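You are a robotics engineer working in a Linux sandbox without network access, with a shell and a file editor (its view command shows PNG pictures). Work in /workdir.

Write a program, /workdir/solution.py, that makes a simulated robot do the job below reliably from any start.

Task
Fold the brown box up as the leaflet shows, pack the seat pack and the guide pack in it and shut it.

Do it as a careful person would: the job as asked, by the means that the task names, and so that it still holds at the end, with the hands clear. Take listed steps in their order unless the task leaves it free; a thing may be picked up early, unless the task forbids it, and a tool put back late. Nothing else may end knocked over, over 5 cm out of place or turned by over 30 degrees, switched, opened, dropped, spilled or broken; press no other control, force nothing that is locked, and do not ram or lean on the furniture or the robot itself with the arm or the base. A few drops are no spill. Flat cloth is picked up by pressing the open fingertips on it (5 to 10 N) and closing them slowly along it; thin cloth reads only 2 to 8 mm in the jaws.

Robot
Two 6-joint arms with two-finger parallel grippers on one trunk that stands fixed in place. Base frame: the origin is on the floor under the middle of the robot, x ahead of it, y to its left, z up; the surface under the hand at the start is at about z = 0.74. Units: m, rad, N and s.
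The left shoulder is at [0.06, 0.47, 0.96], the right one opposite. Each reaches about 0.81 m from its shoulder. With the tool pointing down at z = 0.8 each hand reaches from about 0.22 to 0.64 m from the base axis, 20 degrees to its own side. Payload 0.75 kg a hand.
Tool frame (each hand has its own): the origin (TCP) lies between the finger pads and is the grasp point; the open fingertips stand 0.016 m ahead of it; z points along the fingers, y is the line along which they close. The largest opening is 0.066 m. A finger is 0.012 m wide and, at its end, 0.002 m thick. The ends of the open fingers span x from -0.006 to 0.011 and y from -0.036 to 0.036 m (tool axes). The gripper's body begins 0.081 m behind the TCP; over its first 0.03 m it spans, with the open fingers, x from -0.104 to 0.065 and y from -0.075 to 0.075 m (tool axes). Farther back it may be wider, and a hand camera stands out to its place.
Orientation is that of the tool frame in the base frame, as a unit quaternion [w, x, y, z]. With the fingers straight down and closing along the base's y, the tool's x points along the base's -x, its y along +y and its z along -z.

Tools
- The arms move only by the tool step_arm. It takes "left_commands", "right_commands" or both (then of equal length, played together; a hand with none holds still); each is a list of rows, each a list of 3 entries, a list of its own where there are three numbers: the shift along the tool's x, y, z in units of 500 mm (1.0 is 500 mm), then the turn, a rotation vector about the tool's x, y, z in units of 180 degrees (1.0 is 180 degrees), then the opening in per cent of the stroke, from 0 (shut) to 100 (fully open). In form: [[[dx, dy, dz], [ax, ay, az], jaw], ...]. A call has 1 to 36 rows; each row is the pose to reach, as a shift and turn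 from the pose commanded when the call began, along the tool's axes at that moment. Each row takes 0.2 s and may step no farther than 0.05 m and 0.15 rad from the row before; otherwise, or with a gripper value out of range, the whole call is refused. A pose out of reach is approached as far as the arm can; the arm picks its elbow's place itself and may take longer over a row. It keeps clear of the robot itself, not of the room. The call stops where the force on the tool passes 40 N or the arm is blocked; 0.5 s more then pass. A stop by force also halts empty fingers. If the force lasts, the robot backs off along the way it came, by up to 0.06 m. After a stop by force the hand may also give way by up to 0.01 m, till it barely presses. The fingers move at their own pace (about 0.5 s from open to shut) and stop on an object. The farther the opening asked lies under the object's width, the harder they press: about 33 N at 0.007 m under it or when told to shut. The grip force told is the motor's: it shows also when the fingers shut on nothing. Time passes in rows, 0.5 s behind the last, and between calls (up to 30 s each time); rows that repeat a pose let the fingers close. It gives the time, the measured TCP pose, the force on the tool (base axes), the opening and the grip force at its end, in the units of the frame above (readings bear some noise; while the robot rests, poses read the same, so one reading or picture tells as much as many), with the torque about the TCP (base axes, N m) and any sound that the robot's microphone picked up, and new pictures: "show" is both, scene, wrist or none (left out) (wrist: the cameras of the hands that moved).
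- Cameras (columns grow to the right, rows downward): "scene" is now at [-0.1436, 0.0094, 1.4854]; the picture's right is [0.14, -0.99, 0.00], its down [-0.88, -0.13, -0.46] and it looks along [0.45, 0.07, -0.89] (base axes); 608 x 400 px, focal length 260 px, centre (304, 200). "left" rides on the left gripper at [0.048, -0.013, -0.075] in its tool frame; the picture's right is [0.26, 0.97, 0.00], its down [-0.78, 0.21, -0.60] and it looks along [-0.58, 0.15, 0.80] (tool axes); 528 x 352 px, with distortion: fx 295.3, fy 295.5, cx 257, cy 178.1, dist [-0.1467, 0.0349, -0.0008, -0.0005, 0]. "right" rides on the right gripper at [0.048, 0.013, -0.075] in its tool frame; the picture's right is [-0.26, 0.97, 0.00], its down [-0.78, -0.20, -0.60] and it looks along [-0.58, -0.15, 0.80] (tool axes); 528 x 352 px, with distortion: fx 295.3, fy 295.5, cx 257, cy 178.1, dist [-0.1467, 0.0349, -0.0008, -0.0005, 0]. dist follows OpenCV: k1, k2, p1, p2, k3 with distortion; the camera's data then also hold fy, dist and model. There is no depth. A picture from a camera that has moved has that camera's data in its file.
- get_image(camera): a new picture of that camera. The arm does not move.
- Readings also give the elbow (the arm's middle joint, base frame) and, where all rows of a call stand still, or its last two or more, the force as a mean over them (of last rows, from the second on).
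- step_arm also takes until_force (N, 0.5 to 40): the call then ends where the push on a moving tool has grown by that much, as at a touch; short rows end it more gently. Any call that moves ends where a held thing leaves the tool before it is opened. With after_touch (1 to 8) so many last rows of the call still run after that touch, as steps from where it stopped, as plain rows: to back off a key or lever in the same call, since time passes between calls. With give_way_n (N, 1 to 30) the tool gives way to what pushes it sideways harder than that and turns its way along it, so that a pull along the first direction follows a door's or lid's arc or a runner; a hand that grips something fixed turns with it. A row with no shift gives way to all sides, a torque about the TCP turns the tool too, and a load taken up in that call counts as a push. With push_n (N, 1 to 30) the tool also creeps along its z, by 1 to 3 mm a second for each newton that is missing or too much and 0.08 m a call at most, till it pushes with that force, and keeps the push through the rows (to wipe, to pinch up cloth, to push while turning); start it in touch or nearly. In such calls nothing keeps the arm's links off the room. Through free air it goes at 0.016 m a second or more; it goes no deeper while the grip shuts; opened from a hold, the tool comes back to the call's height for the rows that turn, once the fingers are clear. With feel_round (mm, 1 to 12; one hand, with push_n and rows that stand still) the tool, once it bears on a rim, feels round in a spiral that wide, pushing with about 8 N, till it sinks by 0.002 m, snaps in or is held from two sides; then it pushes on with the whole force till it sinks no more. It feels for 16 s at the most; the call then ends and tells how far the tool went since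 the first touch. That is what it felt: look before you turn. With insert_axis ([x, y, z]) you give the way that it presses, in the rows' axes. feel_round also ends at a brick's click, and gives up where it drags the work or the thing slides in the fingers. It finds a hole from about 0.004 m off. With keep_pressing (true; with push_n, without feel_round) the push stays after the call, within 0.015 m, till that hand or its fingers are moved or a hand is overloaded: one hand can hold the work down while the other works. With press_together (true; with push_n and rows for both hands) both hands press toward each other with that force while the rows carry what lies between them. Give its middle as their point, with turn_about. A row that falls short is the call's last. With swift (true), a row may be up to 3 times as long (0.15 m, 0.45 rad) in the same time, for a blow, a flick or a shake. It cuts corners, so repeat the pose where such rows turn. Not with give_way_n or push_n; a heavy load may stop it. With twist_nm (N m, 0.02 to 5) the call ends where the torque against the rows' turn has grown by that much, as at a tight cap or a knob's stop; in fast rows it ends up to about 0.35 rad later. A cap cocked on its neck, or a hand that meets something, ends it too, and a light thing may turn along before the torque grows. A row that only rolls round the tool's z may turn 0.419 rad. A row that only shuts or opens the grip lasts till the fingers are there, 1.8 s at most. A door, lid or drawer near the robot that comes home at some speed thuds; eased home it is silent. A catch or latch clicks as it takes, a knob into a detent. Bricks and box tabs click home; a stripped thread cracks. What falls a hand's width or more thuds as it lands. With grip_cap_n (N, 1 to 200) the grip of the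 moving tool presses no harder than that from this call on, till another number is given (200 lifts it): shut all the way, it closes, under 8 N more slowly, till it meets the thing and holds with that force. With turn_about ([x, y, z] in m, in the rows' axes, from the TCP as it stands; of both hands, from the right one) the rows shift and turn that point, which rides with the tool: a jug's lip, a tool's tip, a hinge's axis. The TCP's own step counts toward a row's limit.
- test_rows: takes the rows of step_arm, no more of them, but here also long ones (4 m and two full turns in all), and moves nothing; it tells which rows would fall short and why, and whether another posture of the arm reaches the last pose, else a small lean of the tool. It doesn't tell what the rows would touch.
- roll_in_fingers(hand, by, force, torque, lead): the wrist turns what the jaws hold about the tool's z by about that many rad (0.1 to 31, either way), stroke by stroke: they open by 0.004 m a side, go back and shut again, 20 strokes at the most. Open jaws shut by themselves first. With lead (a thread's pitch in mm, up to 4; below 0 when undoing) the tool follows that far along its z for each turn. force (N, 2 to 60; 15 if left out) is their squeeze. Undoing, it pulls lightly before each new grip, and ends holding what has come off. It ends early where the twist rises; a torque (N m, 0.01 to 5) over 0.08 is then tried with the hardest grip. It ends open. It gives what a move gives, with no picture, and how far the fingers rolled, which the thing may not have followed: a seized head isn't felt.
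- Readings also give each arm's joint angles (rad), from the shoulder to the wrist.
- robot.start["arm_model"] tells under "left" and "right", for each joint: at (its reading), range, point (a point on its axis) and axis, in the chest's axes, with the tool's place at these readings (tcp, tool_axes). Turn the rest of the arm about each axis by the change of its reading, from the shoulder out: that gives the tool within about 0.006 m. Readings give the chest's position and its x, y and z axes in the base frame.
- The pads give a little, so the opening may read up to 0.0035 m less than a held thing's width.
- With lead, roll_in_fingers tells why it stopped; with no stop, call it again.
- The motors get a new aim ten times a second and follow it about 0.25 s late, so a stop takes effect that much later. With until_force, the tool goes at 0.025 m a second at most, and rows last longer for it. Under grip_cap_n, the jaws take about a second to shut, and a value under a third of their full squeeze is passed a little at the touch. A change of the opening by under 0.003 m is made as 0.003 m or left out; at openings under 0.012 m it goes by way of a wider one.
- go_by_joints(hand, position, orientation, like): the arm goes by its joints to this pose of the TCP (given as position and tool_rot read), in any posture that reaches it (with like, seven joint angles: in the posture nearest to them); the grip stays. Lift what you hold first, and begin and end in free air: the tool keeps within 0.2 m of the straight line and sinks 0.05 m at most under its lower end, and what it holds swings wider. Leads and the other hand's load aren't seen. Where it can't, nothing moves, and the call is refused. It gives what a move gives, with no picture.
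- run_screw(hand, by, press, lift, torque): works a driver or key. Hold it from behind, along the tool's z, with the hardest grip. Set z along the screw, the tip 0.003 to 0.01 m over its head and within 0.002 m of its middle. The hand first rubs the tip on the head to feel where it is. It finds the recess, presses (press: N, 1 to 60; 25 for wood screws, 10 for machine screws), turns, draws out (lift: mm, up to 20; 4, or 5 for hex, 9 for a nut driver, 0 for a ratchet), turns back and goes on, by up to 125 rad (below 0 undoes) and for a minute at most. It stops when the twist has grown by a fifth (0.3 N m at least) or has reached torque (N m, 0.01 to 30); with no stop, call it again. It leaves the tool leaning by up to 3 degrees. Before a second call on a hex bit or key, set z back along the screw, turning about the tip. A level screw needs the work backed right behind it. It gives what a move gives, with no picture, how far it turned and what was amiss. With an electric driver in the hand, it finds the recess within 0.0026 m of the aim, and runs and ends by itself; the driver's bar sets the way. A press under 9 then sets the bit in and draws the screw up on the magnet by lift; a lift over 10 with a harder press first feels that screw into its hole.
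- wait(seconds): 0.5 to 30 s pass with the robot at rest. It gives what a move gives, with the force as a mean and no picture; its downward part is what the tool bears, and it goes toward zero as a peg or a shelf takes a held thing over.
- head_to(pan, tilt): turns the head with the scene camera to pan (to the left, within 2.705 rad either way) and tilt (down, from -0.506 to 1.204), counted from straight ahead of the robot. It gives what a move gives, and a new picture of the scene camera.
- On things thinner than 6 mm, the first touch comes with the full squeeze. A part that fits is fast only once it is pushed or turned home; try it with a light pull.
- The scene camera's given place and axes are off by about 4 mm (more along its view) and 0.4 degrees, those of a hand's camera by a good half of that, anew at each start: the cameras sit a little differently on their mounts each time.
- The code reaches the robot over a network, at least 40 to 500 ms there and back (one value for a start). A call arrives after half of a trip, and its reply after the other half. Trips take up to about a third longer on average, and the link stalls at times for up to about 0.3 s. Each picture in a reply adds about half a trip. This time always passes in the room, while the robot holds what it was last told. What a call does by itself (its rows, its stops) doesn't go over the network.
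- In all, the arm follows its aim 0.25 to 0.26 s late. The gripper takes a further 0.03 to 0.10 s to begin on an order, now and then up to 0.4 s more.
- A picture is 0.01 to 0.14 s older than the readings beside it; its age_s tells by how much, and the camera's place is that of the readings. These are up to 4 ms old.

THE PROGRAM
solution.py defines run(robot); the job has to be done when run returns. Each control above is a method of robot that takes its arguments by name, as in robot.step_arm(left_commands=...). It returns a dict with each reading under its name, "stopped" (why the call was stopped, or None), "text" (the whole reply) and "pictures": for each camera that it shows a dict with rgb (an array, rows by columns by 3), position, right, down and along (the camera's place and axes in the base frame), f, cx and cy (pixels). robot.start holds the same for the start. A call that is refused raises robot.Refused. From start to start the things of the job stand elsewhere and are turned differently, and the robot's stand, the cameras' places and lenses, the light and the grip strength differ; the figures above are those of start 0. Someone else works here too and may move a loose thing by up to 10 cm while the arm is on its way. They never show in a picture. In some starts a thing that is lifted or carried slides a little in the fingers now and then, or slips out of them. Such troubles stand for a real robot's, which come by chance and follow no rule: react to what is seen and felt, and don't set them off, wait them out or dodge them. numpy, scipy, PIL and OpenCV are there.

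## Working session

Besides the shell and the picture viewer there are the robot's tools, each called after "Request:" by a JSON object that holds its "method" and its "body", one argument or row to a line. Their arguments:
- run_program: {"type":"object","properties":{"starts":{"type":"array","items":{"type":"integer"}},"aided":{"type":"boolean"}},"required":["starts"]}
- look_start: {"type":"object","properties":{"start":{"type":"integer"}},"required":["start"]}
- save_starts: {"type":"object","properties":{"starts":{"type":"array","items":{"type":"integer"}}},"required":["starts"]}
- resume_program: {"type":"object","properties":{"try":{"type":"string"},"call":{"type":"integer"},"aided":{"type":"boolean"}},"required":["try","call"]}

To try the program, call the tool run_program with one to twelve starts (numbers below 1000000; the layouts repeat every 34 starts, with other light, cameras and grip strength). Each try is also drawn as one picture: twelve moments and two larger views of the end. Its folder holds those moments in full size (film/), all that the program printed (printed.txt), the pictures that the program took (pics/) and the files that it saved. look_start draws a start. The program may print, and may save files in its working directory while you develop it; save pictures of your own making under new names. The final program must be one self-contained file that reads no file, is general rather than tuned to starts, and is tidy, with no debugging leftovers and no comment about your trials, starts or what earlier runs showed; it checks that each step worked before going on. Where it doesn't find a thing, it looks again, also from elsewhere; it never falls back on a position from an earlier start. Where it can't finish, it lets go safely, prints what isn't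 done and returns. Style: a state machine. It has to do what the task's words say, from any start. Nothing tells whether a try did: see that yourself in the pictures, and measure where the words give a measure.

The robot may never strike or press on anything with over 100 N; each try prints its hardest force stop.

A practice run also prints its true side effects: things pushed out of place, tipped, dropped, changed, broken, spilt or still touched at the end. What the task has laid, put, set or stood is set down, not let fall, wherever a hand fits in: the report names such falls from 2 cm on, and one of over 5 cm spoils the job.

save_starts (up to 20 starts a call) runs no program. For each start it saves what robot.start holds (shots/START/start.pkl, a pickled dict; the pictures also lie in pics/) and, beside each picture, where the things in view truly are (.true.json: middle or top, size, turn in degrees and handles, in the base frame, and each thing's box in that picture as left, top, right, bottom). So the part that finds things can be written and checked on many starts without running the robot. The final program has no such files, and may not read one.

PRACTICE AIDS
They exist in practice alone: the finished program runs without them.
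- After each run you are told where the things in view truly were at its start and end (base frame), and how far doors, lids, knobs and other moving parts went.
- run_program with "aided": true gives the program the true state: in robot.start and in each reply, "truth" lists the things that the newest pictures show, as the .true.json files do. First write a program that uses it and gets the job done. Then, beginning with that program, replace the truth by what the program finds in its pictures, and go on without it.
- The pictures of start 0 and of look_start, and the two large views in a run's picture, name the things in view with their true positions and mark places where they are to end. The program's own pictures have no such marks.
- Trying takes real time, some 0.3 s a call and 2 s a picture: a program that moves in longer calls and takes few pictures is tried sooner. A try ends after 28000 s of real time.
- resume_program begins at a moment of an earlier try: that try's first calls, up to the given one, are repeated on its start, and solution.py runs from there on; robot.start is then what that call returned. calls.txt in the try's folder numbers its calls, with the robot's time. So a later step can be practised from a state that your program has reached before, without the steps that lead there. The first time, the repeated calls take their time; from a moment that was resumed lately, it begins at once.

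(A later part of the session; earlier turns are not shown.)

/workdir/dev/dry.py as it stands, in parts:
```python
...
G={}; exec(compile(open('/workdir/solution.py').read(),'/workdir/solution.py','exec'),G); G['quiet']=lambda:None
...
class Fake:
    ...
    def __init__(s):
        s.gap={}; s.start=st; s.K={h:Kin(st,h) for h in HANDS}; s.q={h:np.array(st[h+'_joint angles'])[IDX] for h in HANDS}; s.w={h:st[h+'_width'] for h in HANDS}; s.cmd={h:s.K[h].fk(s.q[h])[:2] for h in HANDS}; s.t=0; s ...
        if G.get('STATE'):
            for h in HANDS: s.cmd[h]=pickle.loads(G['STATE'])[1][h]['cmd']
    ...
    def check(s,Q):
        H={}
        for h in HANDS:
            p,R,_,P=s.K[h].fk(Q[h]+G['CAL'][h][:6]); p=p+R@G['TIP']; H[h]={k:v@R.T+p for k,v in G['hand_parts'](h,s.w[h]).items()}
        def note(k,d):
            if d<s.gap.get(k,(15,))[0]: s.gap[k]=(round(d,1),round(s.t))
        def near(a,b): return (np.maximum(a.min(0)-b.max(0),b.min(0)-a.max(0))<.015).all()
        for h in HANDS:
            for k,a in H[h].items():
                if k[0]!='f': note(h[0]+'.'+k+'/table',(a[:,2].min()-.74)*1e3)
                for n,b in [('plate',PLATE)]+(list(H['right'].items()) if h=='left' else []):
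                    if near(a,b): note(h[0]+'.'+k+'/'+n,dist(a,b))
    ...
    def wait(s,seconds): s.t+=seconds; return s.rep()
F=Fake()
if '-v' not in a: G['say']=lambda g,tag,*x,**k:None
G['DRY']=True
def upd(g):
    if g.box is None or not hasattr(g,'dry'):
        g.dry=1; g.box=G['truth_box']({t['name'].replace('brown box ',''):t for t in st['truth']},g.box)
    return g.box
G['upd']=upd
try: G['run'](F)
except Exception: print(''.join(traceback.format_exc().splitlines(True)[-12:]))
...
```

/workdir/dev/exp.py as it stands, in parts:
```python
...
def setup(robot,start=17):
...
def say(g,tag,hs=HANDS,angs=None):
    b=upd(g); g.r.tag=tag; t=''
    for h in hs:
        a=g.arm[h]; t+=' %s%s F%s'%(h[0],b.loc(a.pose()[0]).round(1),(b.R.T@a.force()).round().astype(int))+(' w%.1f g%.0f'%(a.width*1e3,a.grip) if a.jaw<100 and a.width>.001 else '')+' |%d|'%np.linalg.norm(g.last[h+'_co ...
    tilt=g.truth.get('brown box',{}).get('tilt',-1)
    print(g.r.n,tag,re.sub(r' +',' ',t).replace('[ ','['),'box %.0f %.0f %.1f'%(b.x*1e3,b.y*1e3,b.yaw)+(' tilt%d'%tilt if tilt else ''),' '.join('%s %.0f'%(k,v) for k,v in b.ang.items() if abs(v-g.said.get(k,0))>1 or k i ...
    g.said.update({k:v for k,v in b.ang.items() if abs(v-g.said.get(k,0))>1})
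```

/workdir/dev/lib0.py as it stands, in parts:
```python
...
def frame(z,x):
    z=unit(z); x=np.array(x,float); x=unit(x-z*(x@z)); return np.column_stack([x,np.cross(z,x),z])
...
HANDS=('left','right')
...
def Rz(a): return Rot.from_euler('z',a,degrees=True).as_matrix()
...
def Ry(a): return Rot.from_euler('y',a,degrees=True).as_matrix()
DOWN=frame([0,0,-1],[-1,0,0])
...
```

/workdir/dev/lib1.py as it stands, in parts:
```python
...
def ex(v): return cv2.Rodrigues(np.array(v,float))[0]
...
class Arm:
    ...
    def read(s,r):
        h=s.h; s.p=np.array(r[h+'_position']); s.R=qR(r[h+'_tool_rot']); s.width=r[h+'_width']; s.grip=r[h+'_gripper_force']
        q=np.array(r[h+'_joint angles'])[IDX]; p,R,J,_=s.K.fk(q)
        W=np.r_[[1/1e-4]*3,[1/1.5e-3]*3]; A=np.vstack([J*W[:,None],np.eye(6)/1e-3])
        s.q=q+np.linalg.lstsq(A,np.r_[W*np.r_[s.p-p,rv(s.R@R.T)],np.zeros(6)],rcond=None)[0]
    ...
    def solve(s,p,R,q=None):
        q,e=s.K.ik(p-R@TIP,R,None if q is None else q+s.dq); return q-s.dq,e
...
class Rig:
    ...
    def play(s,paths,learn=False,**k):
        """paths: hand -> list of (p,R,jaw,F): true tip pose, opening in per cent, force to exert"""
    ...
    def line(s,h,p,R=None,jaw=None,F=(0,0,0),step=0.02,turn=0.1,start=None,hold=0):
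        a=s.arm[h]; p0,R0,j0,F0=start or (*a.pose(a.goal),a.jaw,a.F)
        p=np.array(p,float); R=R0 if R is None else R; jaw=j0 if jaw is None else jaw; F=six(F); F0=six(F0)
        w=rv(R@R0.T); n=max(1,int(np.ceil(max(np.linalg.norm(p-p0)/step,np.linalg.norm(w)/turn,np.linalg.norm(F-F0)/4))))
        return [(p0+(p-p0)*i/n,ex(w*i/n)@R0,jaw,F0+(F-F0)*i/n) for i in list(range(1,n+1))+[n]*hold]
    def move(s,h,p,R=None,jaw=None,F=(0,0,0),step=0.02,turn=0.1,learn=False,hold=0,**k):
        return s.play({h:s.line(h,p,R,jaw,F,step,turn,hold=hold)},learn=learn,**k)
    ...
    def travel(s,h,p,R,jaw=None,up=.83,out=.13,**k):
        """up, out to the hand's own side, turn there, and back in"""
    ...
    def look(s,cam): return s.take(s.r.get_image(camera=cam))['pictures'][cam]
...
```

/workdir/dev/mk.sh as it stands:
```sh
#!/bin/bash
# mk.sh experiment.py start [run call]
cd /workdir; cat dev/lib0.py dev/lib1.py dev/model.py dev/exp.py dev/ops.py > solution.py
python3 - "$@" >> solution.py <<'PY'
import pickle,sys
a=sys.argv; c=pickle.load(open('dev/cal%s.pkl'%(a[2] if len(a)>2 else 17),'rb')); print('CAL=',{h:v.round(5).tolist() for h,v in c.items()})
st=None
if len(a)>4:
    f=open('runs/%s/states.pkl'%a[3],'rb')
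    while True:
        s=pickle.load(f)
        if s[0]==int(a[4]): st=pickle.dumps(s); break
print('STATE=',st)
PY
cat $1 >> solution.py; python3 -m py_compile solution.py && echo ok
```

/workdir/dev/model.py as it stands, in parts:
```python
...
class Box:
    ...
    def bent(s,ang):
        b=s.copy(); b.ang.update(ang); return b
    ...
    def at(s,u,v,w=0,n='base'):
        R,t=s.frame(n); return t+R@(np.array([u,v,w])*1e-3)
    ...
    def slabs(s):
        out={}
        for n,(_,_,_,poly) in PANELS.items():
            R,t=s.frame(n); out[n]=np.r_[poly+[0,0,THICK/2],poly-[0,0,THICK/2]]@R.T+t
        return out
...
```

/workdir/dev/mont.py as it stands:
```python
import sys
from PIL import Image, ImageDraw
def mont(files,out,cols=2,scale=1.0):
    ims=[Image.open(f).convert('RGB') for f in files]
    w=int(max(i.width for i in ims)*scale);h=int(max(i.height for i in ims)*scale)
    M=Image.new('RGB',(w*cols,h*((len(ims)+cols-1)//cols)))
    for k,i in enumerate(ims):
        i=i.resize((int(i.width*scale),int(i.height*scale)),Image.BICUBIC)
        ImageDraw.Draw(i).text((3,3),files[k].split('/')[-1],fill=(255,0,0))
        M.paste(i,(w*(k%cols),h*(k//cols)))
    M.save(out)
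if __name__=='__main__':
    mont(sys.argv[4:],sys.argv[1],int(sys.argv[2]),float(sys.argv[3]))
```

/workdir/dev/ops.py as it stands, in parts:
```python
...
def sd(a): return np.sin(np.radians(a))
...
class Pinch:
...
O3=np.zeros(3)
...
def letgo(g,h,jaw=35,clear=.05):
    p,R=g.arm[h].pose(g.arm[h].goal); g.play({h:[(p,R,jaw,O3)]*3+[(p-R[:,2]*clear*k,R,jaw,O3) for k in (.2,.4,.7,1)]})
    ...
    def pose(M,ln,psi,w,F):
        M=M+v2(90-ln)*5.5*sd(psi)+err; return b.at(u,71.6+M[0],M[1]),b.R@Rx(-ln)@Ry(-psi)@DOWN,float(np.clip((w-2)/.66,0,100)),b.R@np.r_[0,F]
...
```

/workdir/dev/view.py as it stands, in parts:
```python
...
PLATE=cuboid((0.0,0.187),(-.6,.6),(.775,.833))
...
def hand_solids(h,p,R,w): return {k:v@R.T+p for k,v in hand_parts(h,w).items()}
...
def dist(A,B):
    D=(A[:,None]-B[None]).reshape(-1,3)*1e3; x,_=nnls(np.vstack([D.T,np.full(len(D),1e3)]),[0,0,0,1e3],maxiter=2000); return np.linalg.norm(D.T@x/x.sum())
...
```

Request:
{"method": "resume_program", "body": {
  "try": "046_start17",
  "call": 162,
  "aided": true
}}

```text
start 17: the program ran to its end; ended at 518 s after 11 calls; force stops 0; side effects: set box front is still touched; set box roll is still touched; set box inner is still touched; picture: runs/048_start17/film.png
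truly, at the start (base frame, m): brown box middle [0.388, 0.015, 0.741], turned 175.0 degrees; seat pack middle [0.349, 0.347, 0.752], turned 72.0 degrees; brown box inside top [0.388, 0.013, 0.743], turned 175.0 degrees; guide pack middle [0.453, 0.274, 0.75], turned -45.0 degrees; brown box right side middle [0.285, 0.024, 0.741], turned to 0.0 degrees (shut 90.0, open 0.0); brown box right back ear middle [0.277, -0.068, 0.741], turned to 0.0 degrees (shut 90.0, open 0.0); brown box back wall middle [0.38, -0.078, 0.741], turned to -0.0 degrees (shut 90.0, open 0.0); brown box right front ear middle [0.293, 0.119, 0.741], turned to -0.0 degrees (shut 90.0, open 0.0); brown box right lid wing middle [0.279, -0.16, 0.741], turned to 0.0 degrees (shut 90.0, open 0.0); brown box front wall middle [0.396, 0.108, 0.741], turned to -0.0 degrees (shut 90.0, open 0.0); brown box lid middle [0.372, -0.166, 0.741], turned to 0.0 degrees (shut 90.0, open 0.0); brown box inner wall middle [0.4, 0.157, 0.741], turned to 0.0 degrees (shut 90.0, open 0.0); brown box wall top middle [0.398, 0.133, 0.741], turned to -0.0 degrees (shut 90.0, open 0.0); brown box left side middle [0.491, 0.006, 0.741], turned to 0.0 degrees (shut 90.0, open 0.0); brown box left back ear middle [0.482, -0.086, 0.741], turned to 0.0 degrees (shut 90.0, open 0.0); brown box left front ear middle [0.498, 0.101, 0.741], turned to -0.0 degrees (shut 90.0, open 0.0)
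truly, at the end (base frame, m): brown box middle [0.382, -0.052, 0.742], turned -179.0 degrees; seat pack middle [0.349, 0.347, 0.752], turned 72.0 degrees; brown box inside top [0.382, -0.054, 0.744], turned -179.0 degrees; guide pack middle [0.453, 0.274, 0.75], turned -45.0 degrees; brown box right front ear middle [0.326, 0.016, 0.764], turned to 89.5 degrees (shut 90.0, open 0.0); brown box wall top middle [0.381, 0.017, 0.785], turned to 82.1 degrees (shut 90.0, open 0.0); brown box left front ear middle [0.436, 0.018, 0.764], turned to 89.5 degrees (shut 90.0, open 0.0); brown box inner wall middle [0.381, 0.014, 0.764], turned to 98.4 degrees (shut 90.0, open 0.0); brown box front wall middle [0.381, 0.02, 0.763], turned to 89.5 degrees (shut 90.0, open 0.0); brown box left side middle [0.464, -0.05, 0.764], turned to 88.7 degrees (shut 90.0, open 0.0); brown box right side middle [0.3, -0.053, 0.764], turned to 88.7 degrees (shut 90.0, open 0.0); brown box left back ear middle [0.441, -0.12, 0.765], turned to 87.1 degrees (shut 90.0, open 0.0); brown box right back ear middle [0.326, -0.122, 0.765], turned to 88.3 degrees (shut 90.0, open 0.0); brown box back wall middle [0.384, -0.145, 0.743], turned to -0.9 degrees (shut 90.0, open 0.0); brown box left lid wing middle [0.479, -0.234, 0.743], turned to 0.2 degrees (shut 90.0, open 0.0); brown box lid middle [0.386, -0.233, 0.743], turned to -0.2 degrees (shut 90.0, open 0.0)
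truly, parts that move: brown box right side turns from 90 (shut) to 0 (open) degrees: 0 at the start, 0 to 88.7 on the way, 88.7 at the end; brown box right back ear turns from 90 (shut) to 0 (open) degrees: 0 at the start, 0 to 88.4 on the way, 88.3 at the end; brown box back wall turns from 90 (shut) to 0 (open) degrees: -0 at the start, -0.9 to 0.2 on the way, -0.9 at the end; brown box right front ear turns from 90 (shut) to 0 (open) degrees: -0 at the start, -0 to 89.9 on the way, 89.5 at the end; brown box right lid wing turns from 90 (shut) to 0 (open) degrees: 0 at the start, 0 to 0 on the way, 0 at the end; brown box front wall turns from 90 (shut) to 0 (open) degrees: -0 at the start, -0 to 90.5 on the way, 89.5 at the end; brown box lid turns from 90 (shut) to 0 (open) degrees: 0 at the start, -0.2 to 0.2 on the way, -0.2 at the end; brown box inner wall turns from 90 (shut) to 0 (open) degrees: 0 at the start, 0 to 121.4 on the way, 98.4 at the end
```

```bash
cd /workdir; cat $(ls -dt runs/*/ | head -1)out.txt
```

```text
165 F down  l[-30.6 66. 23.9] F[-1 0 -1] w9.8 g5 |19| box 386 -54 1.9 front 90 top 55 inner 120 side+ 87 fear+ 90 bear+ 87 side- 87 fear- 90 bear- 88
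166 press 0  l[-30.9 65.9 23.9] F[-1 0 -1] w9.8 g6 |19| r[57.3 64.4 46.3] F[1 3 -3] |7| box 386 -53 1.9 front 90 top 55 inner 120
167 press 12  l[-30.8 66.1 23.9] F[-1 1 0] w9.8 g6 |17| r[57.3 63.6 45.3] F[-1 1 -7] |14| box 385 -53 1.9 front 90 top 56 inner 120
168 press 18  l[-30.8 66.2 23.8] F[-1 1 0] w9.6 g5 |15| r[57.2 63.7 45.1] F[-1 2 -12] |27| box 385 -53 1.7 front 90 top 56 inner 120
169 press 25  l[-30.7 66. 24.1] F[-1 1 0] w9.4 g5 |13| r[57.3 62.7 44.9] F[-2 2 -16] |31| box 385 -53 1.7 tilt1 front 90 top 66 inner 112
170 cap 5  l[-30.8 66.4 22.6] F[0 0 -2] w9.4 g5 |6| r[57.1 61.8 43.4] F[-3 1 -15] |27| box 384 -53 1.5 tilt1 front 90 top 80 inner 100 side+ 89 side- 89 heard: click, click
171 cap 3  l[-32.5 66.6 21.3] F[0 0 -2] w9.8 g4 |4| r[56.9 62. 43.3] F[-3 1 -15] |25| box 383 -53 1.1 tilt1 front 90 top 81 inner 99
172 cap 5  l[-33.3 66.7 20. ] F[0 0 -3] w9.8 g3 |5| r[57.2 61.7 42.7] F[-3 1 -14] |23| box 383 -52 1.1 tilt1 front 90 top 82 inner 99
173 cap 8  l[-33.7 66.4 19.6] F[-1 1 -4] w9.4 g8 |5| r[56.9 61.6 42.5] F[-3 1 -14] |23| box 382 -52 0.9 tilt1 front 90 top 82 inner 98
```

```bash
cd /workdir; python3 - <<'E'
import pickle,numpy as np
st=pickle.load(open('shots/17/start.pkl','rb')); print(np.array(st['arm_model']['right']['range']).round(2).tolist())
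E
cat >> dev/ops.py <<'E'
def clamp(g,h,u,psi=0,N=0):
    """grip the double front wall from above"""
    b=upd(g); R=b.R@Ry(-psi)@DOWN; p=b.at(u,68.2,22+5.5*sd(abs(psi))); g.travel(h,p-R[:,2]*.04,R,50,learn=True,grip_cap_n=200)
    rows=g.line(h,p,R,50,step=.008)+[(p,R,0,O3)]*5
    if N: rows+=[(p,R,0,-Z*N)]*2
    g.play({h:rows}); say(g,'clamped',[h]); return p,R
def backup(g,h,top=88,hold=10,to=None):
    p,R=clamp(g,h,0); b=upd(g); O=b.at(0,-71.6); ax=b.R@[1,0,0]
    if to:
        T=Rz(to[2]-b.yaw); p=np.array([to[0],to[1],b.z])+T@(p-b.at(0,0)); R=T@R; g.move(h,p,R,step=.012,turn=.06,hold=1); b=Box(*to); O=b.at(0,-71.6); ax=b.R@[1,0,0]; say(g,'carried',[h])
        if DRY: g.box.x,g.box.y,g.box.yaw=to
    def row(a): T=ex(ax*np.radians(a)); return O+T@(p-O),T@R,0,-Z*min(3,a/15)
    E=np.linspace(0,top,int(top/5)+1)
    for part in np.array_split(E,3): g.play({h:[row(a) for a in part]+[row(part[-1])]}); say(g,'tipped %d'%part[-1],[h])
    g.wait(hold); g.play({h:[row(a) for a in E[::-1]]}); say(g,'back',[h]); letgo(g,h,50); say(g,'off',[h])
    if DRY: g.box.ang.update(back=38,lid=-6)
E
cat > dev/x/e21.py <<'E'
def run(robot):
    g=setup(robot); h,o='left','right'; b=upd(g)
    p,R=g.arm[o].pose(); g.move(o,p,R); g.move(o,p+Z*.02,R); g.move(o,b.at(55,-40,100),R); letgo(g,h,50); g.travel(h,np.array([.33,.2,.9]),DOWN); g.look('scene'); say(g,'off',[h])
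    backup(g,o,to=(.385,-.11,0)); g.travel(o,np.array([.36,-.1,.98]),DOWN,show='both'); say(g,'end')
E
dev/mk.sh dev/x/e21.py 17 048_start17 173;  python3 dev/dry.py 048_start17 173 | tail
```

```text
[[-3.05, 3.05], [-1.82, 1.22], [0.0, 0.0], [0.03, 3.11], [-3.05, 3.05], [-1.83, 2.2], [-3.05, 3.05]]
ok
time 46 gaps {}
left lo [ 0.76  0.08  1.45 -0.58  0.72  0.81] hi [1.2  0.73 2.12 0.04 1.13 1.68] min|q5| 0.72
right lo [ 0.16  0.35  0.56 -0.04  0.68 -1.26] hi [0.99 1.1  2.14 1.68 1.56 1.66] min|q5| 0.68
```

Request:
{"method": "resume_program", "body": {
  "try": "048_start17",
  "call": 173,
  "aided": true
}}

```text
start 17: the program ran to its end; ended at 563 s after 16 calls; force stops 0; side effects: none; picture: runs/049_start17/film.png
truly, at the start (base frame, m): brown box middle [0.388, 0.015, 0.741], turned 175.0 degrees; seat pack middle [0.349, 0.347, 0.752], turned 72.0 degrees; brown box inside top [0.388, 0.013, 0.743], turned 175.0 degrees; guide pack middle [0.453, 0.274, 0.75], turned -45.0 degrees; brown box right side middle [0.285, 0.024, 0.741], turned to 0.0 degrees (shut 90.0, open 0.0); brown box right back ear middle [0.277, -0.068, 0.741], turned to 0.0 degrees (shut 90.0, open 0.0); brown box back wall middle [0.38, -0.078, 0.741], turned to -0.0 degrees (shut 90.0, open 0.0); brown box right front ear middle [0.293, 0.119, 0.741], turned to -0.0 degrees (shut 90.0, open 0.0); brown box right lid wing middle [0.279, -0.16, 0.741], turned to 0.0 degrees (shut 90.0, open 0.0); brown box front wall middle [0.396, 0.108, 0.741], turned to -0.0 degrees (shut 90.0, open 0.0); brown box lid middle [0.372, -0.166, 0.741], turned to 0.0 degrees (shut 90.0, open 0.0); brown box inner wall middle [0.4, 0.157, 0.741], turned to 0.0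 degrees (shut 90.0, open 0.0); brown box wall top middle [0.398, 0.133, 0.741], turned to -0.0 degrees (shut 90.0, open 0.0); brown box left side middle [0.491, 0.006, 0.741], turned to 0.0 degrees (shut 90.0, open 0.0); brown box left back ear middle [0.482, -0.086, 0.741], turned to 0.0 degrees (shut 90.0, open 0.0); brown box left front ear middle [0.498, 0.101, 0.741], turned to -0.0 degrees (shut 90.0, open 0.0)
truly, at the end (base frame, m): brown box middle [0.386, -0.109, 0.741], turned -180.0 degrees; seat pack middle [0.349, 0.347, 0.752], turned 72.0 degrees; brown box inside top [0.386, -0.111, 0.743], turned -180.0 degrees; guide pack middle [0.453, 0.274, 0.75], turned -45.0 degrees; brown box wall top middle [0.386, -0.041, 0.785], turned to 75.8 degrees (shut 90.0, open 0.0); brown box inner wall middle [0.386, -0.045, 0.765], turned to 102.9 degrees (shut 90.0, open 0.0); brown box right side middle [0.304, -0.11, 0.763], turned to 88.7 degrees (shut 90.0, open 0.0); brown box right front ear middle [0.331, -0.041, 0.764], turned to 89.5 degrees (shut 90.0, open 0.0); brown box front wall middle [0.386, -0.038, 0.763], turned to 89.5 degrees (shut 90.0, open 0.0); brown box right back ear middle [0.328, -0.179, 0.763], turned to 87.8 degrees (shut 90.0, open 0.0); brown box lid middle [0.386, -0.266, 0.811], turned to -0.3 degrees (shut 90.0, open 0.0); brown box left side middle [0.468, -0.109, 0.763], turned to 88.7 degrees (shut 90.0, open 0.0); brown box right lid wing middle [0.293, -0.268, 0.813], turned to 0.3 degrees (shut 90.0, open 0.0); brown box left back ear middle [0.444, -0.179, 0.763], turned to 86.6 degrees (shut 90.0, open 0.0); brown box back wall middle [0.386, -0.198, 0.755], turned to 39.6 degrees (shut 90.0, open 0.0); brown box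 lid flap middle [0.386, -0.33, 0.864], turned to 0.2 degrees (shut 90.0, open 0.0)
truly, parts that move: brown box right side turns from 90 (shut) to 0 (open) degrees: 0 at the start, 0 to 88.7 on the way, 88.7 at the end; brown box right back ear turns from 90 (shut) to 0 (open) degrees: 0 at the start, 0 to 89.1 on the way, 87.8 at the end; brown box back wall turns from 90 (shut) to 0 (open) degrees: -0 at the start, -0.9 to 85.4 on the way, 39.6 at the end; brown box right front ear turns from 90 (shut) to 0 (open) degrees: -0 at the start, -0 to 90 on the way, 89.5 at the end; brown box right lid wing turns from 90 (shut) to 0 (open) degrees: 0 at the start, 0 to 0.3 on the way, 0.3 at the end; brown box front wall turns from 90 (shut) to 0 (open) degrees: -0 at the start, -0 to 90.6 on the way, 89.5 at the end; brown box lid turns from 90 (shut) to 0 (open) degrees: 0 at the start, -0.3 to 7.4 on the way, -0.3 at the end; brown box inner wall turns from 90 (shut) to 0 (open) degrees: 0 at the start, 0 to 121.4 on the way, 102.9 at the end
```

```bash
cd /workdir; cat $(ls -dt runs/*/ | head -1)out.txt
```

```text
179 off  l[-48. 252.9 158.9] F[-1 1 3] w33.4 g0 |14| box 382 -52 1.1 front 89 top 81 inner 98 side+ 89 fear+ 90 bear+ 87 side- 89 fear- 90 bear- 88
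181 clamped  r[-0.1 69.6 24.6] F[1 2 -7] w8.5 g29 |9| box 382 -54 1.1 inner 100
182 carried  r[-0.7 68.6 24.5] F[0 -1 4] w8.5 g29 |27| box 387 -107 0.6 
183 tipped 25  r[-0.9 68.4 23.4] F[0 1 3] w8.6 g29 |19| box 387 -118 0.4 tilt23 front 91 back 15 lid 7
184 tipped 56  r[-0.8 68.9 23.9] F[-1 1 4] w8.6 g29 |14| box 386 -146 0.7 tilt53 back 48 lid 5
185 tipped 88  r[0.2 70.3 22.1] F[0 -1 -2] w8.6 g29 |12| box 387 -184 0.5 tilt85 top 79 inner 102 back 85 lid 0 bear+ 89
187 back  r[1. 68.8 25.2] F[-2 -3 13] w8.5 g29 |24| box 385 -110 0.2 top 77 inner 103 back 40 bear+ 87
188 off  r[-0.8 69.8 72.4] F[0 -1 5] w33.4 g0 |8| box 386 -109 0.2 front 90 top 76
189 end  l[-53.5 309. 159.4] F[0 0 -1] w33.4 g0 |2| r[-25.6 8.8 238.8] F[0 -1 6] w33.4 g0 |8| box 386 -109 0.2 
```

```bash
cd /workdir; ls runs/049_start17/pics runs/049_start17/film; python3 dev/mont.py /tmp/a.png 2 1 runs/049_start17/film/11* $(ls runs/049_start17/pics/*right.png | tail -1)
```

```text
runs/049_start17/film:
00_503s.png
01_503s.png
02_529s.png
03_529s.png
04_529s.png
05_559s.png
06_559s.png
07_563s.png
08_563s.png
09_563s.png
10_563s.png
11_563s.png

runs/049_start17/pics:
226_scene.json
226_scene.png
237_right.json
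237_right.png
237_scene.json
237_scene.png
```

View /tmp/a.png

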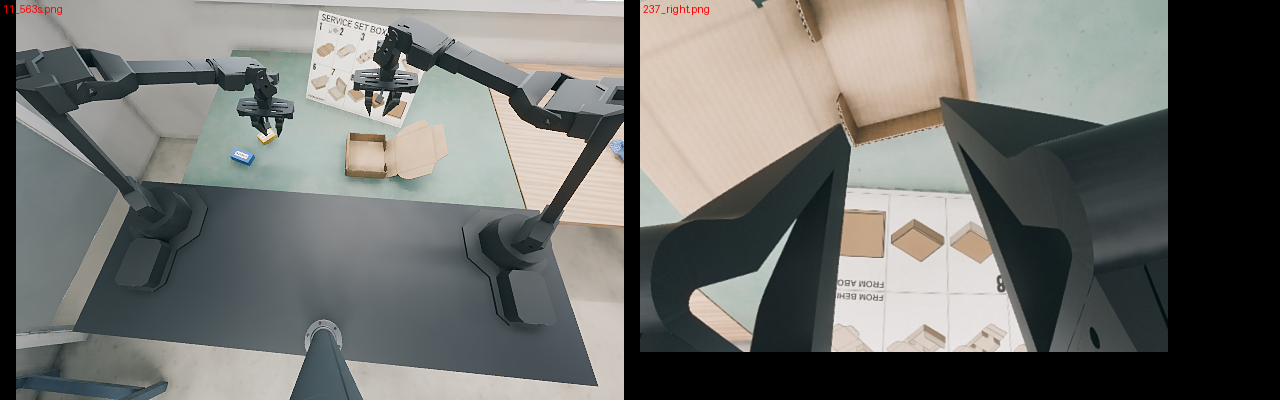

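```bash
cd /workdir; cat > /tmp/s2.py <<'E'
exec(open('/workdir/dev/view.py').read())
import itertools
def sd(a): return np.sin(np.radians(a))
def cd(a): return np.cos(np.radians(a))
st=pickle.load(open('/workdir/shots/17/start.pkl','rb')); A={h:Arm(st,h) for h in HANDS}
TRAY={'front':90,'top':80,'inner':100,'side+':89,'side-':89,'fear+':90,'fear-':90,'bear+':88,'bear-':88}
def ev(b,panel,at,zdir,xdir,E,full=False,h='right'):
    Rl=frame(zdir,xdir); Q=[]; q=None; xmax=0; gp={}
    for a in E:
        c=b.bent(a if isinstance(a,dict) else {panel:a}); R=c.frame(panel)[0]@Rl; p=c.at(*at,0,panel); q,e=A[h].solve(p,R,q)
        if e>1e-3: return None
        if Q and abs(q-Q[-1]).max()>.9: return None
        Q.append(q); H=hand_solids(h,p,R,.001); xmax=max(xmax,max(v[:,0].max() for v in H.values()))
        if full:
            for k,v in H.items():
                for n,w in {**c.slabs(),'plate':PLATE}.items():
                    if n!=panel and (np.maximum(v.min(0)-w.max(0),w.min(0)-v.max(0))<.008).all():
                        d=dist(v,w); key=k[:6]+'/'+n
                        if d<8 and d<gp.get(key,9): gp[key]=round(float(d),1)
    Q=np.array(Q); return round(abs(Q[:,4]).min(),2),round(Q[:,4].max(),2),round(Q[:,1].max(),2),round(Q[:,2].max(),2),round(abs(Q[:,5]).max(),2),round(xmax,3),gp
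if __name__=='__main__':
  for s in (1,-1):
    for ga,be,sg in itertools.product((40,60,80),(20,35,50),(1,-1)):
        b=Box(.385,-.11,0,{**TRAY,'back':ga}); panel='wing'+'-+'[s>0]
        z=np.array([-s*sd(be),cd(be),0]); x=sg*np.array([s*cd(be),sd(be),0])
        r=ev(b,panel,(s*101,-220),z,x,np.linspace(0,147,12),True)
        if r: print(panel,ga,be,sg,*[float(v) for v in r[:-1]],r[-1])
E
python3 /tmp/s2.py
```

```text
wing+ 40 20 1 0.62 1.49 0.76 2.19 2.72 0.593 {'finger/flap': 0.0, 'finger/lid': 0.0}
wing+ 60 20 1 0.57 -0.57 0.66 2.0 2.25 0.593 {'finger/flap': 0.0, 'finger/lid': 0.0}
wing+ 60 20 -1 0.57 1.5 0.69 2.01 2.22 0.643 {'finger/flap': 0.0, 'finger/lid': 0.0}
wing+ 60 35 -1 0.44 1.89 0.93 2.09 1.48 0.666 {'finger/lid': 3.5, 'finger/flap': 0.0, 'rail/flap': 0.0}
wing+ 80 20 -1 0.94 1.77 0.84 1.68 1.68 0.643 {'finger/flap': 0.0, 'finger/lid': 0.0}
wing- 40 20 -1 0.48 -0.48 0.27 2.84 2.1 0.472 {'finger/flap': 0.0, 'finger/lid': 0.0}
wing- 60 20 1 0.24 1.15 0.19 2.63 2.71 0.43 {'finger/flap': 0.0, 'finger/lid': 0.0}
wing- 60 35 -1 0.25 1.44 0.38 2.77 0.87 0.492 {'finger/lid': 3.5, 'finger/flap': 0.0, 'rail/flap': 0.0}
wing- 80 20 -1 0.63 1.39 0.36 2.3 1.87 0.472 {'finger/flap': 0.0, 'finger/lid': 0.0}
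wing- 80 35 -1 0.63 1.71 0.55 2.41 1.19 0.492 {'finger/lid': 3.5, 'finger/flap': 0.0, 'rail/flap': 0.0}
wing- 80 50 -1 0.83 2.01 0.76 2.48 0.71 0.513 {'finger/lid': 7.3, 'finger/flap': 7.0, 'rail/flap': 0.0}
```

```bash
cd /workdir; cat > /tmp/s3.py <<'E'
__name__='x'; exec(open('/tmp/s2.py').read())
for s in (1,-1):
    for ga,be,sg,top in itertools.product((50,70,88),(0,12),(1,-1),(125,)):
        b=Box(.385,-.11,0,{**TRAY,'back':ga}); panel='wing'+'-+'[s>0]
        z=np.array([-s*sd(be),cd(be),0]); x=sg*np.array([s*cd(be),sd(be),0])
        r=ev(b,panel,(s*104,-217),z,x,np.linspace(0,top,12),True)
        if r: print(panel,ga,be,sg,*[float(v) for v in r[:-1]],r[-1])
for yc,sg,g1,top in itertools.product((-.11,-.17),(1,-1),(5,20),(135,148)):
    b=Box(.385,yc,0,{**TRAY,'back':40,'wing+':80,'wing-':80})
    E=[{'flap':a,'back':np.interp(a,[0,top],[40,g1])} for a in np.linspace(0,top,14)]
    r=ev(b,'flap',(0,-268),(0,1,0),(sg,0,0),E,True)
    if r: print('flap',yc,sg,g1,top,*[float(v) for v in r[:-1]],r[-1])
E
python3 /tmp/s3.py
```

```text
wing+ 50 0 1 0.96 1.01 0.47 1.89 2.77 0.553 {'finger/flap': 0.0, 'finger/lid': 0.0}
wing+ 50 0 -1 0.96 1.03 0.49 1.9 2.54 0.6 {'finger/flap': 0.0, 'finger/lid': 1.9}
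wing+ 50 12 1 0.77 1.28 0.6 1.95 2.87 0.572 {'finger/flap': 0.0, 'finger/lid': 4.8}
wing+ 50 12 -1 0.77 1.29 0.62 1.96 2.32 0.63 {'finger/flap': 0.0, 'finger/lid': 7.7}
wing+ 70 0 -1 0.99 1.07 0.47 1.68 1.92 0.6 {'finger/flap': 0.0, 'finger/lid': 1.9}
wing+ 70 12 -1 0.94 1.38 0.62 1.69 1.66 0.63 {'finger/flap': 0.0, 'finger/lid': 7.7}
wing+ 88 0 -1 1.26 1.34 0.63 1.34 1.53 0.6 {'finger/flap': 0.0, 'finger/lid': 1.9}
wing+ 88 12 -1 1.29 1.71 0.84 1.32 1.37 0.63 {'finger/flap': 0.0, 'finger/lid': 7.7}
wing- 50 0 1 0.78 0.82 0.05 2.53 1.68 0.399 {'finger/flap': 0.0, 'finger/lid': 0.0}
wing- 50 12 1 0.51 0.9 0.08 2.68 2.01 0.414 {'finger/flap': 0.0, 'finger/lid': 4.8}
wing- 70 0 1 0.75 0.81 0.04 2.29 2.54 0.399 {'finger/flap': 0.0, 'finger/lid': 0.0}
wing- 70 0 -1 0.75 0.82 0.05 2.31 2.78 0.406 {'finger/flap': 0.0, 'finger/lid': 1.9}
wing- 70 12 1 0.51 1.05 0.15 2.41 2.69 0.414 {'finger/flap': 0.0, 'finger/lid': 4.8}
wing- 70 12 -1 0.5 1.05 0.16 2.43 2.5 0.423 {'finger/flap': 0.0, 'finger/lid': 7.7}
wing- 88 0 1 1.03 1.08 0.23 1.97 3.01 0.399 {'finger/flap': 0.0, 'finger/lid': 0.0}
wing- 88 0 -1 1.03 1.09 0.25 1.98 2.25 0.406 {'finger/flap': 0.0, 'finger/lid': 1.9}
wing- 88 12 1 0.89 1.35 0.37 2.08 3.04 0.414 {'finger/flap': 0.0, 'finger/lid': 4.8}
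wing- 88 12 -1 0.88 1.36 0.39 2.09 2.01 0.423 {'finger/flap': 0.0, 'finger/lid': 7.7}
flap -0.11 -1 5 135 0.84 1.41 0.75 2.17 1.06 0.494 {}
flap -0.11 -1 5 148 0.85 1.61 0.91 2.17 1.11 0.494 {'finger/lid': 7.2, 'rail/back': 0.0, 'rail/lid': 3.7, 'rail/bear+': 7.4}
flap -0.11 -1 20 135 0.89 1.72 0.84 2.17 1.06 0.494 {}
flap -0.11 -1 20 148 0.89 1.9 0.99 2.17 1.07 0.494 {'finger/lid': 7.2, 'rail/back': 0.0, 'rail/lid': 3.7, 'rail/bear+': 2.8, 'rail/bear-': 7.3}
flap -0.17 -1 5 135 0.85 1.29 0.68 2.14 1.07 0.494 {}
flap -0.17 -1 5 148 0.86 1.48 0.83 2.14 1.14 0.494 {'finger/lid': 7.2, 'rail/back': 0.0, 'rail/lid': 3.7, 'rail/bear+': 7.4}
flap -0.17 -1 20 135 0.92 1.59 0.75 2.14 1.09 0.494 {}
flap -0.17 -1 20 148 0.92 1.77 0.9 2.14 1.13 0.494 {'finger/lid': 7.2, 'rail/back': 0.0, 'rail/lid': 3.7, 'rail/bear+': 2.8, 'rail/bear-': 7.3}
```

```bash
cd /workdir; python3 - <<'E'
s=open('dev/ops.py').read()
s+='''def crease(g,h,panel,at,beta,zdir,xdir,top,hold,back,lid,jaw=45,cap=25):
    """grip a panel of the raised lid by its faces and swing it; beta(a): swivel of the hand on the panel; lid(a): angle of the back wall"""
    b=upd(g); a0=b.ang[panel]; A=g.arm[h]; l0=b.ang['back']
    def row(a,j,off=0,l=None,be=None):
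        c=b.bent({panel:a,'back':lid(a) if l is None else l}); R=c.frame(panel)[0]@Rz(beta(a) if be is None else be)@frame(zdir,xdir); return c.at(*at,0,panel)-R[:,2]*off,R,j,O3
    g.travel(h,*row(a0,jaw,.04,l0)[:3],learn=True,grip_cap_n=cap)
    g.play({h:g.line(h,*row(a0,jaw,0,l0)[:3],step=.008)+[row(a0,0,0,l0)]*6}); say(g,'gripped '+panel,[h])
    E=np.linspace(a0,top,int((top-a0)/6)+2)
    for part in np.array_split(E,3): g.play({h:[row(a,0) for a in part]+[row(part[-1],0)]}); say(g,' %s %.0f'%(panel,part[-1]),[h])
    g.wait(hold); n=int((top-back)/7)+2; be=beta(top)
    g.play({h:[row(a,0,0,l,be) for a,l in zip(np.linspace(top,back,n),np.linspace(lid(top),l0,n))]+[row(back,jaw*.7,0,l0,be)]*3+[row(back,jaw*.7,o,l0,be) for o in (.01,.02,.035,.05)]}); say(g,'  off',[h])
    if DRY: g.box.ang[panel]=back
def wing(g,h,s,top=122,hold=10,back=72): crease(g,h,'wing'+'-+'[s>0],(s*103,-217),lambda a:s*12,(0,1,0),(s,0,0),top,hold,back,lambda a:45)
def flap(g,h,top=142,hold=10,back=84): crease(g,h,'flap',(0,-267),lambda a:0,(0,1,0),(-1,0,0),top,hold,back,lambda a:np.interp(a,[0,top],[40,10]))
'''
open('dev/ops.py','w').write(s)
E
cat > dev/x/e22.py <<'E'
def run(robot):
    g=setup(robot); h,o='left','right'; b=upd(g)
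    g.travel(o,np.array([.36,-.4,1.0]),DOWN,up=.98); g.look('scene'); clamp(g,h,-30,30,6)
    for s in (1,-1): wing(g,o,s); g.look('scene')
    flap(g,o); g.look('scene'); say(g,'end')
E
dev/mk.sh dev/x/e22.py 17 049_start17 189;  python3 dev/dry.py 049_start17 189 | tail
```

```text
ok
time 101 gaps {}
left lo [ 0.77  0.1   1.09 -0.67  0.72  0.83] hi [1.24 0.94 2.12 0.03 1.12 1.62] min|q5| 0.72
right lo [-0.18 -0.18  1.16 -0.71  0.61 -1.38] hi [0.88 0.86 2.73 1.61 1.64 2.69] min|q5| 0.61
```

```bash
cd /workdir; python3 - <<'E'
s=open('dev/ops.py').read()
s=s.replace("g.travel(h,*row(a0,jaw,.04,l0)[:3],learn=True,grip_cap_n=cap)\n    g.play({h:g.line(h,*row(a0,jaw,0,l0)[:3],step=.008)","g.travel(h,*row(a0,jaw,clear,l0)[:3],learn=True,grip_cap_n=cap)\n    g.play({h:g.line(h,*row(a0,jaw,0,l0)[:3],step=.012)")
s=s.replace("for o in (.01,.02,.035,.05)]}); say(g,'  off',[h])\n    if DRY: g.box.ang[panel]=back\ndef wing","for o in np.linspace(0,clear,7)[1:]]}); say(g,'  off',[h])\n    if DRY: g.box.ang[panel]=back\ndef wing")
s=s.replace("lid,jaw=45,cap=25)","lid,jaw=45,cap=25,clear=.095)").replace("[40,10]))","[40,10]),clear=.05)")
open('dev/ops.py','w').write(s)
s=open('dev/dry.py').read()
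s=s.replace("[('plate',PLATE)]+","[('plate',PLATE)]+(list(s.g.box.slabs().items()) if s.g and s.h==h else [])+")
s=s.replace("s.gap={};","s.gap={}; s.g=None;")
s=s.replace("G['DRY']=True","""G['DRY']=True
_t=G['Rig'].travel
def trav(g,h,*a,**k):
    F.g,F.h=g,h
    try: return _t(g,h,*a,**k)
    finally: F.g=None
G['Rig'].travel=trav""")
open('dev/dry.py','w').write(s)
E
dev/mk.sh dev/x/e22.py 17 049_start17 189;  python3 dev/dry.py 049_start17 189 | tail
```

```text
ok
time 102 gaps {}
left lo [ 0.77  0.1   1.09 -0.67  0.72  0.83] hi [1.24 0.94 2.12 0.03 1.12 1.62] min|q5| 0.72
right lo [-0.36 -0.29  1.16 -0.71  0.61 -1.38] hi [0.88 0.86 2.73 1.61 1.63 2.69] min|q5| 0.61
```

Request:
{"method": "resume_program", "body": {
  "try": "049_start17",
  "call": 189,
  "aided": true
}}

```text
start 17: the program ran to its end; ended at 669 s after 28 calls; force stops 0; side effects: set box front is still touched; set box inner is still touched; picture: runs/050_start17/film.png
truly, at the start (base frame, m): brown box middle [0.388, 0.015, 0.741], turned 175.0 degrees; seat pack middle [0.349, 0.347, 0.752], turned 72.0 degrees; brown box inside top [0.388, 0.013, 0.743], turned 175.0 degrees; guide pack middle [0.453, 0.274, 0.75], turned -45.0 degrees; brown box right side middle [0.285, 0.024, 0.741], turned to 0.0 degrees (shut 90.0, open 0.0); brown box right back ear middle [0.277, -0.068, 0.741], turned to 0.0 degrees (shut 90.0, open 0.0); brown box back wall middle [0.38, -0.078, 0.741], turned to -0.0 degrees (shut 90.0, open 0.0); brown box right front ear middle [0.293, 0.119, 0.741], turned to -0.0 degrees (shut 90.0, open 0.0); brown box right lid wing middle [0.279, -0.16, 0.741], turned to 0.0 degrees (shut 90.0, open 0.0); brown box front wall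 middle [0.396, 0.108, 0.741], turned to -0.0 degrees (shut 90.0, open 0.0); brown box lid middle [0.372, -0.166, 0.741], turned to 0.0 degrees (shut 90.0, open 0.0); brown box inner wall middle [0.4, 0.157, 0.741], turned to 0.0 degrees (shut 90.0, open 0.0); brown box wall top middle [0.398, 0.133, 0.741], turned to -0.0 degrees (shut 90.0, open 0.0); brown box left side middle [0.491, 0.006, 0.741], turned to 0.0 degrees (shut 90.0, open 0.0); brown box left back ear middle [0.482, -0.086, 0.741], turned to 0.0 degrees (shut 90.0, open 0.0); brown box left front ear middle [0.498, 0.101, 0.741], turned to -0.0 degrees (shut 90.0, open 0.0)
truly, at the end (base frame, m): brown box middle [0.388, -0.11, 0.741], turned 180.0 degrees; brown box inside top [0.388, -0.112, 0.743], turned 180.0 degrees; guide pack middle [0.453, 0.274, 0.75], turned -45.0 degrees; brown box right front ear middle [0.334, -0.041, 0.764], turned to 89.6 degrees (shut 90.0, open 0.0); brown box wall top middle [0.388, -0.042, 0.785], turned to 75.8 degrees (shut 90.0, open 0.0); brown box inner wall middle [0.388, -0.045, 0.765], turned to 104.6 degrees (shut 90.0, open 0.0); brown box front wall middle [0.388, -0.039, 0.763], turned to 89.7 degrees (shut 90.0, open 0.0); brown box right side middle [0.306, -0.11, 0.763], turned to 88.6 degrees (shut 90.0, open 0.0); brown box lid flap middle [0.386, -0.341, 0.822], turned to 84.5 degrees (shut 90.0, open 0.0); brown box left side middle [0.47, -0.111, 0.763], turned to 88.6 degrees (shut 90.0, open 0.0); brown box lid middle [0.386, -0.284, 0.781], turned to 0.0 degrees (shut 90.0, open 0.0); brown box left lid wing middle [0.469, -0.282, 0.797], turned to 71.6 degrees (shut 90.0, open 0.0); brown box right lid wing middle [0.304, -0.28, 0.797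], turned to 71.0 degrees (shut 90.0, open 0.0); brown box left back ear middle [0.445, -0.18, 0.763], turned to 86.5 degrees (shut 90.0, open 0.0); brown box back wall middle [0.387, -0.202, 0.749], turned to 21.3 degrees (shut 90.0, open 0.0); leaflet middle [0.701, -0.083, 0.873], turned -109.0 degrees
truly, parts that move: brown box right side turns from 90 (shut) to 0 (open) degrees: 0 at the start, 0 to 88.7 on the way, 88.6 at the end; brown box right back ear turns from 90 (shut) to 0 (open) degrees: 0 at the start, 0 to 89.1 on the way, 87.7 at the end; brown box back wall turns from 90 (shut) to 0 (open) degrees: -0 at the start, -0.9 to 85.4 on the way, 21.3 at the end; brown box right front ear turns from 90 (shut) to 0 (open) degrees: -0 at the start, -0 to 90 on the way, 89.6 at the end; brown box right lid wing turns from 90 (shut) to 0 (open) degrees: 0 at the start, -1 to 120.4 on the way, 71 at the end; brown box front wall turns from 90 (shut) to 0 (open) degrees: -0 at the start, -0 to 90.6 on the way, 89.7 at the end; brown box lid turns from 90 (shut) to 0 (open) degrees: 0 at the start, -3.1 to 7.4 on the way, 0 at the end; brown box inner wall turns from 90 (shut) to 0 (open) degrees: 0 at the start, 0 to 104.6 on the way, 104.6 at the end
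```

```bash
cd /workdir; cat $(ls -dt runs/*/ | head -1)out.txt
```

```text
193 clamped  l[-30.4 67.1 24.8] F[2 -2 -7] w8.3 g29 |14| box 387 -109 -0.2 front 90 top 76 inner 104 back 40 side+ 89 fear+ 90 bear+ 87 side- 89 fear- 90 bear- 88
195 gripped wing+  r[104.4 -183.8 90.9] F[0 1 0] w2.1 g24 |5| box 387 -109 -0.4 back 37
196  wing+ 41  r[98.3 -162.5 114.5] F[1 1 -3] w2.1 g24 |20| box 387 -109 -0.4 back 42 lid 2 wing+ 40
197  wing+ 81  r[82.3 -156.5 121.5] F[1 2 -3] w1.9 g24 |18| box 387 -109 -0.4 wing+ 80
198  wing+ 122  r[64.9 -158.8 118.4] F[1 0 0] w1.9 g24 |17| box 387 -110 -0.4 back 44 lid 0 flap -8 wing+ 121
200   off  r[91.6 -228. 184.5] F[-1 -1 2] w21.0 g0 |8| box 387 -110 -0.5 back 40 flap -1 wing+ 72
203 gripped wing-  r[-101.2 -183.9 93.7] F[3 6 -6] w1.9 g29 |12| box 388 -110 -0.2 
204  wing- 41  r[-95.1 -164.6 115.2] F[2 5 -5] w1.9 g30 |10| box 387 -110 -0.5 back 47 lid -2 wing- 38
205  wing- 81  r[-80.9 -158.2 121.3] F[-1 -1 3] w1.9 g29 |12| box 387 -110 -0.5 wing- 79
206  wing- 122  r[-65.5 -160.3 118.7] F[2 2 -2] w1.9 g30 |15| box 388 -110 0.0 back 46 flap -10 wing- 120
208   off  r[-94.5 -227.7 184.5] F[-3 -5 8] w21.0 g0 |9| box 389 -110 0.0 back 42 flap -1 wing- 71
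211 gripped flap  r[1.7 -221.2 127. ] F[1 3 -2] w1.9 g29 |7| box 389 -110 0.0 back 41 flap -0
212  flap 46  r[1.7 -231.4 104.5] F[2 1 -8] w1.9 g30 |7| box 388 -110 -0.2 back 28 lid 0 flap 45
213  flap 94  r[2.4 -231.2 74.6] F[-1 1 9] w1.9 g28 |12| box 388 -110 -0.2 back 18 flap 93
214  flap 142  r[3.7 -227.3 35.6] F[0 1 4] w1.9 g29 |14| box 388 -110 -0.5 back 8 flap 141
216   off  r[1.1 -165. 171.7] F[-1 1 6] w21.0 g0 |9| box 388 -110 -0.4 back 21 flap 84
217 end  l[-29.9 67. 24.6] F[1 -1 -5] w8.3 g29 |11| r[1.1 -165. 171.7] F[-1 1 6] w21.0 g0 |9| box 388 -110 -0.4 
```

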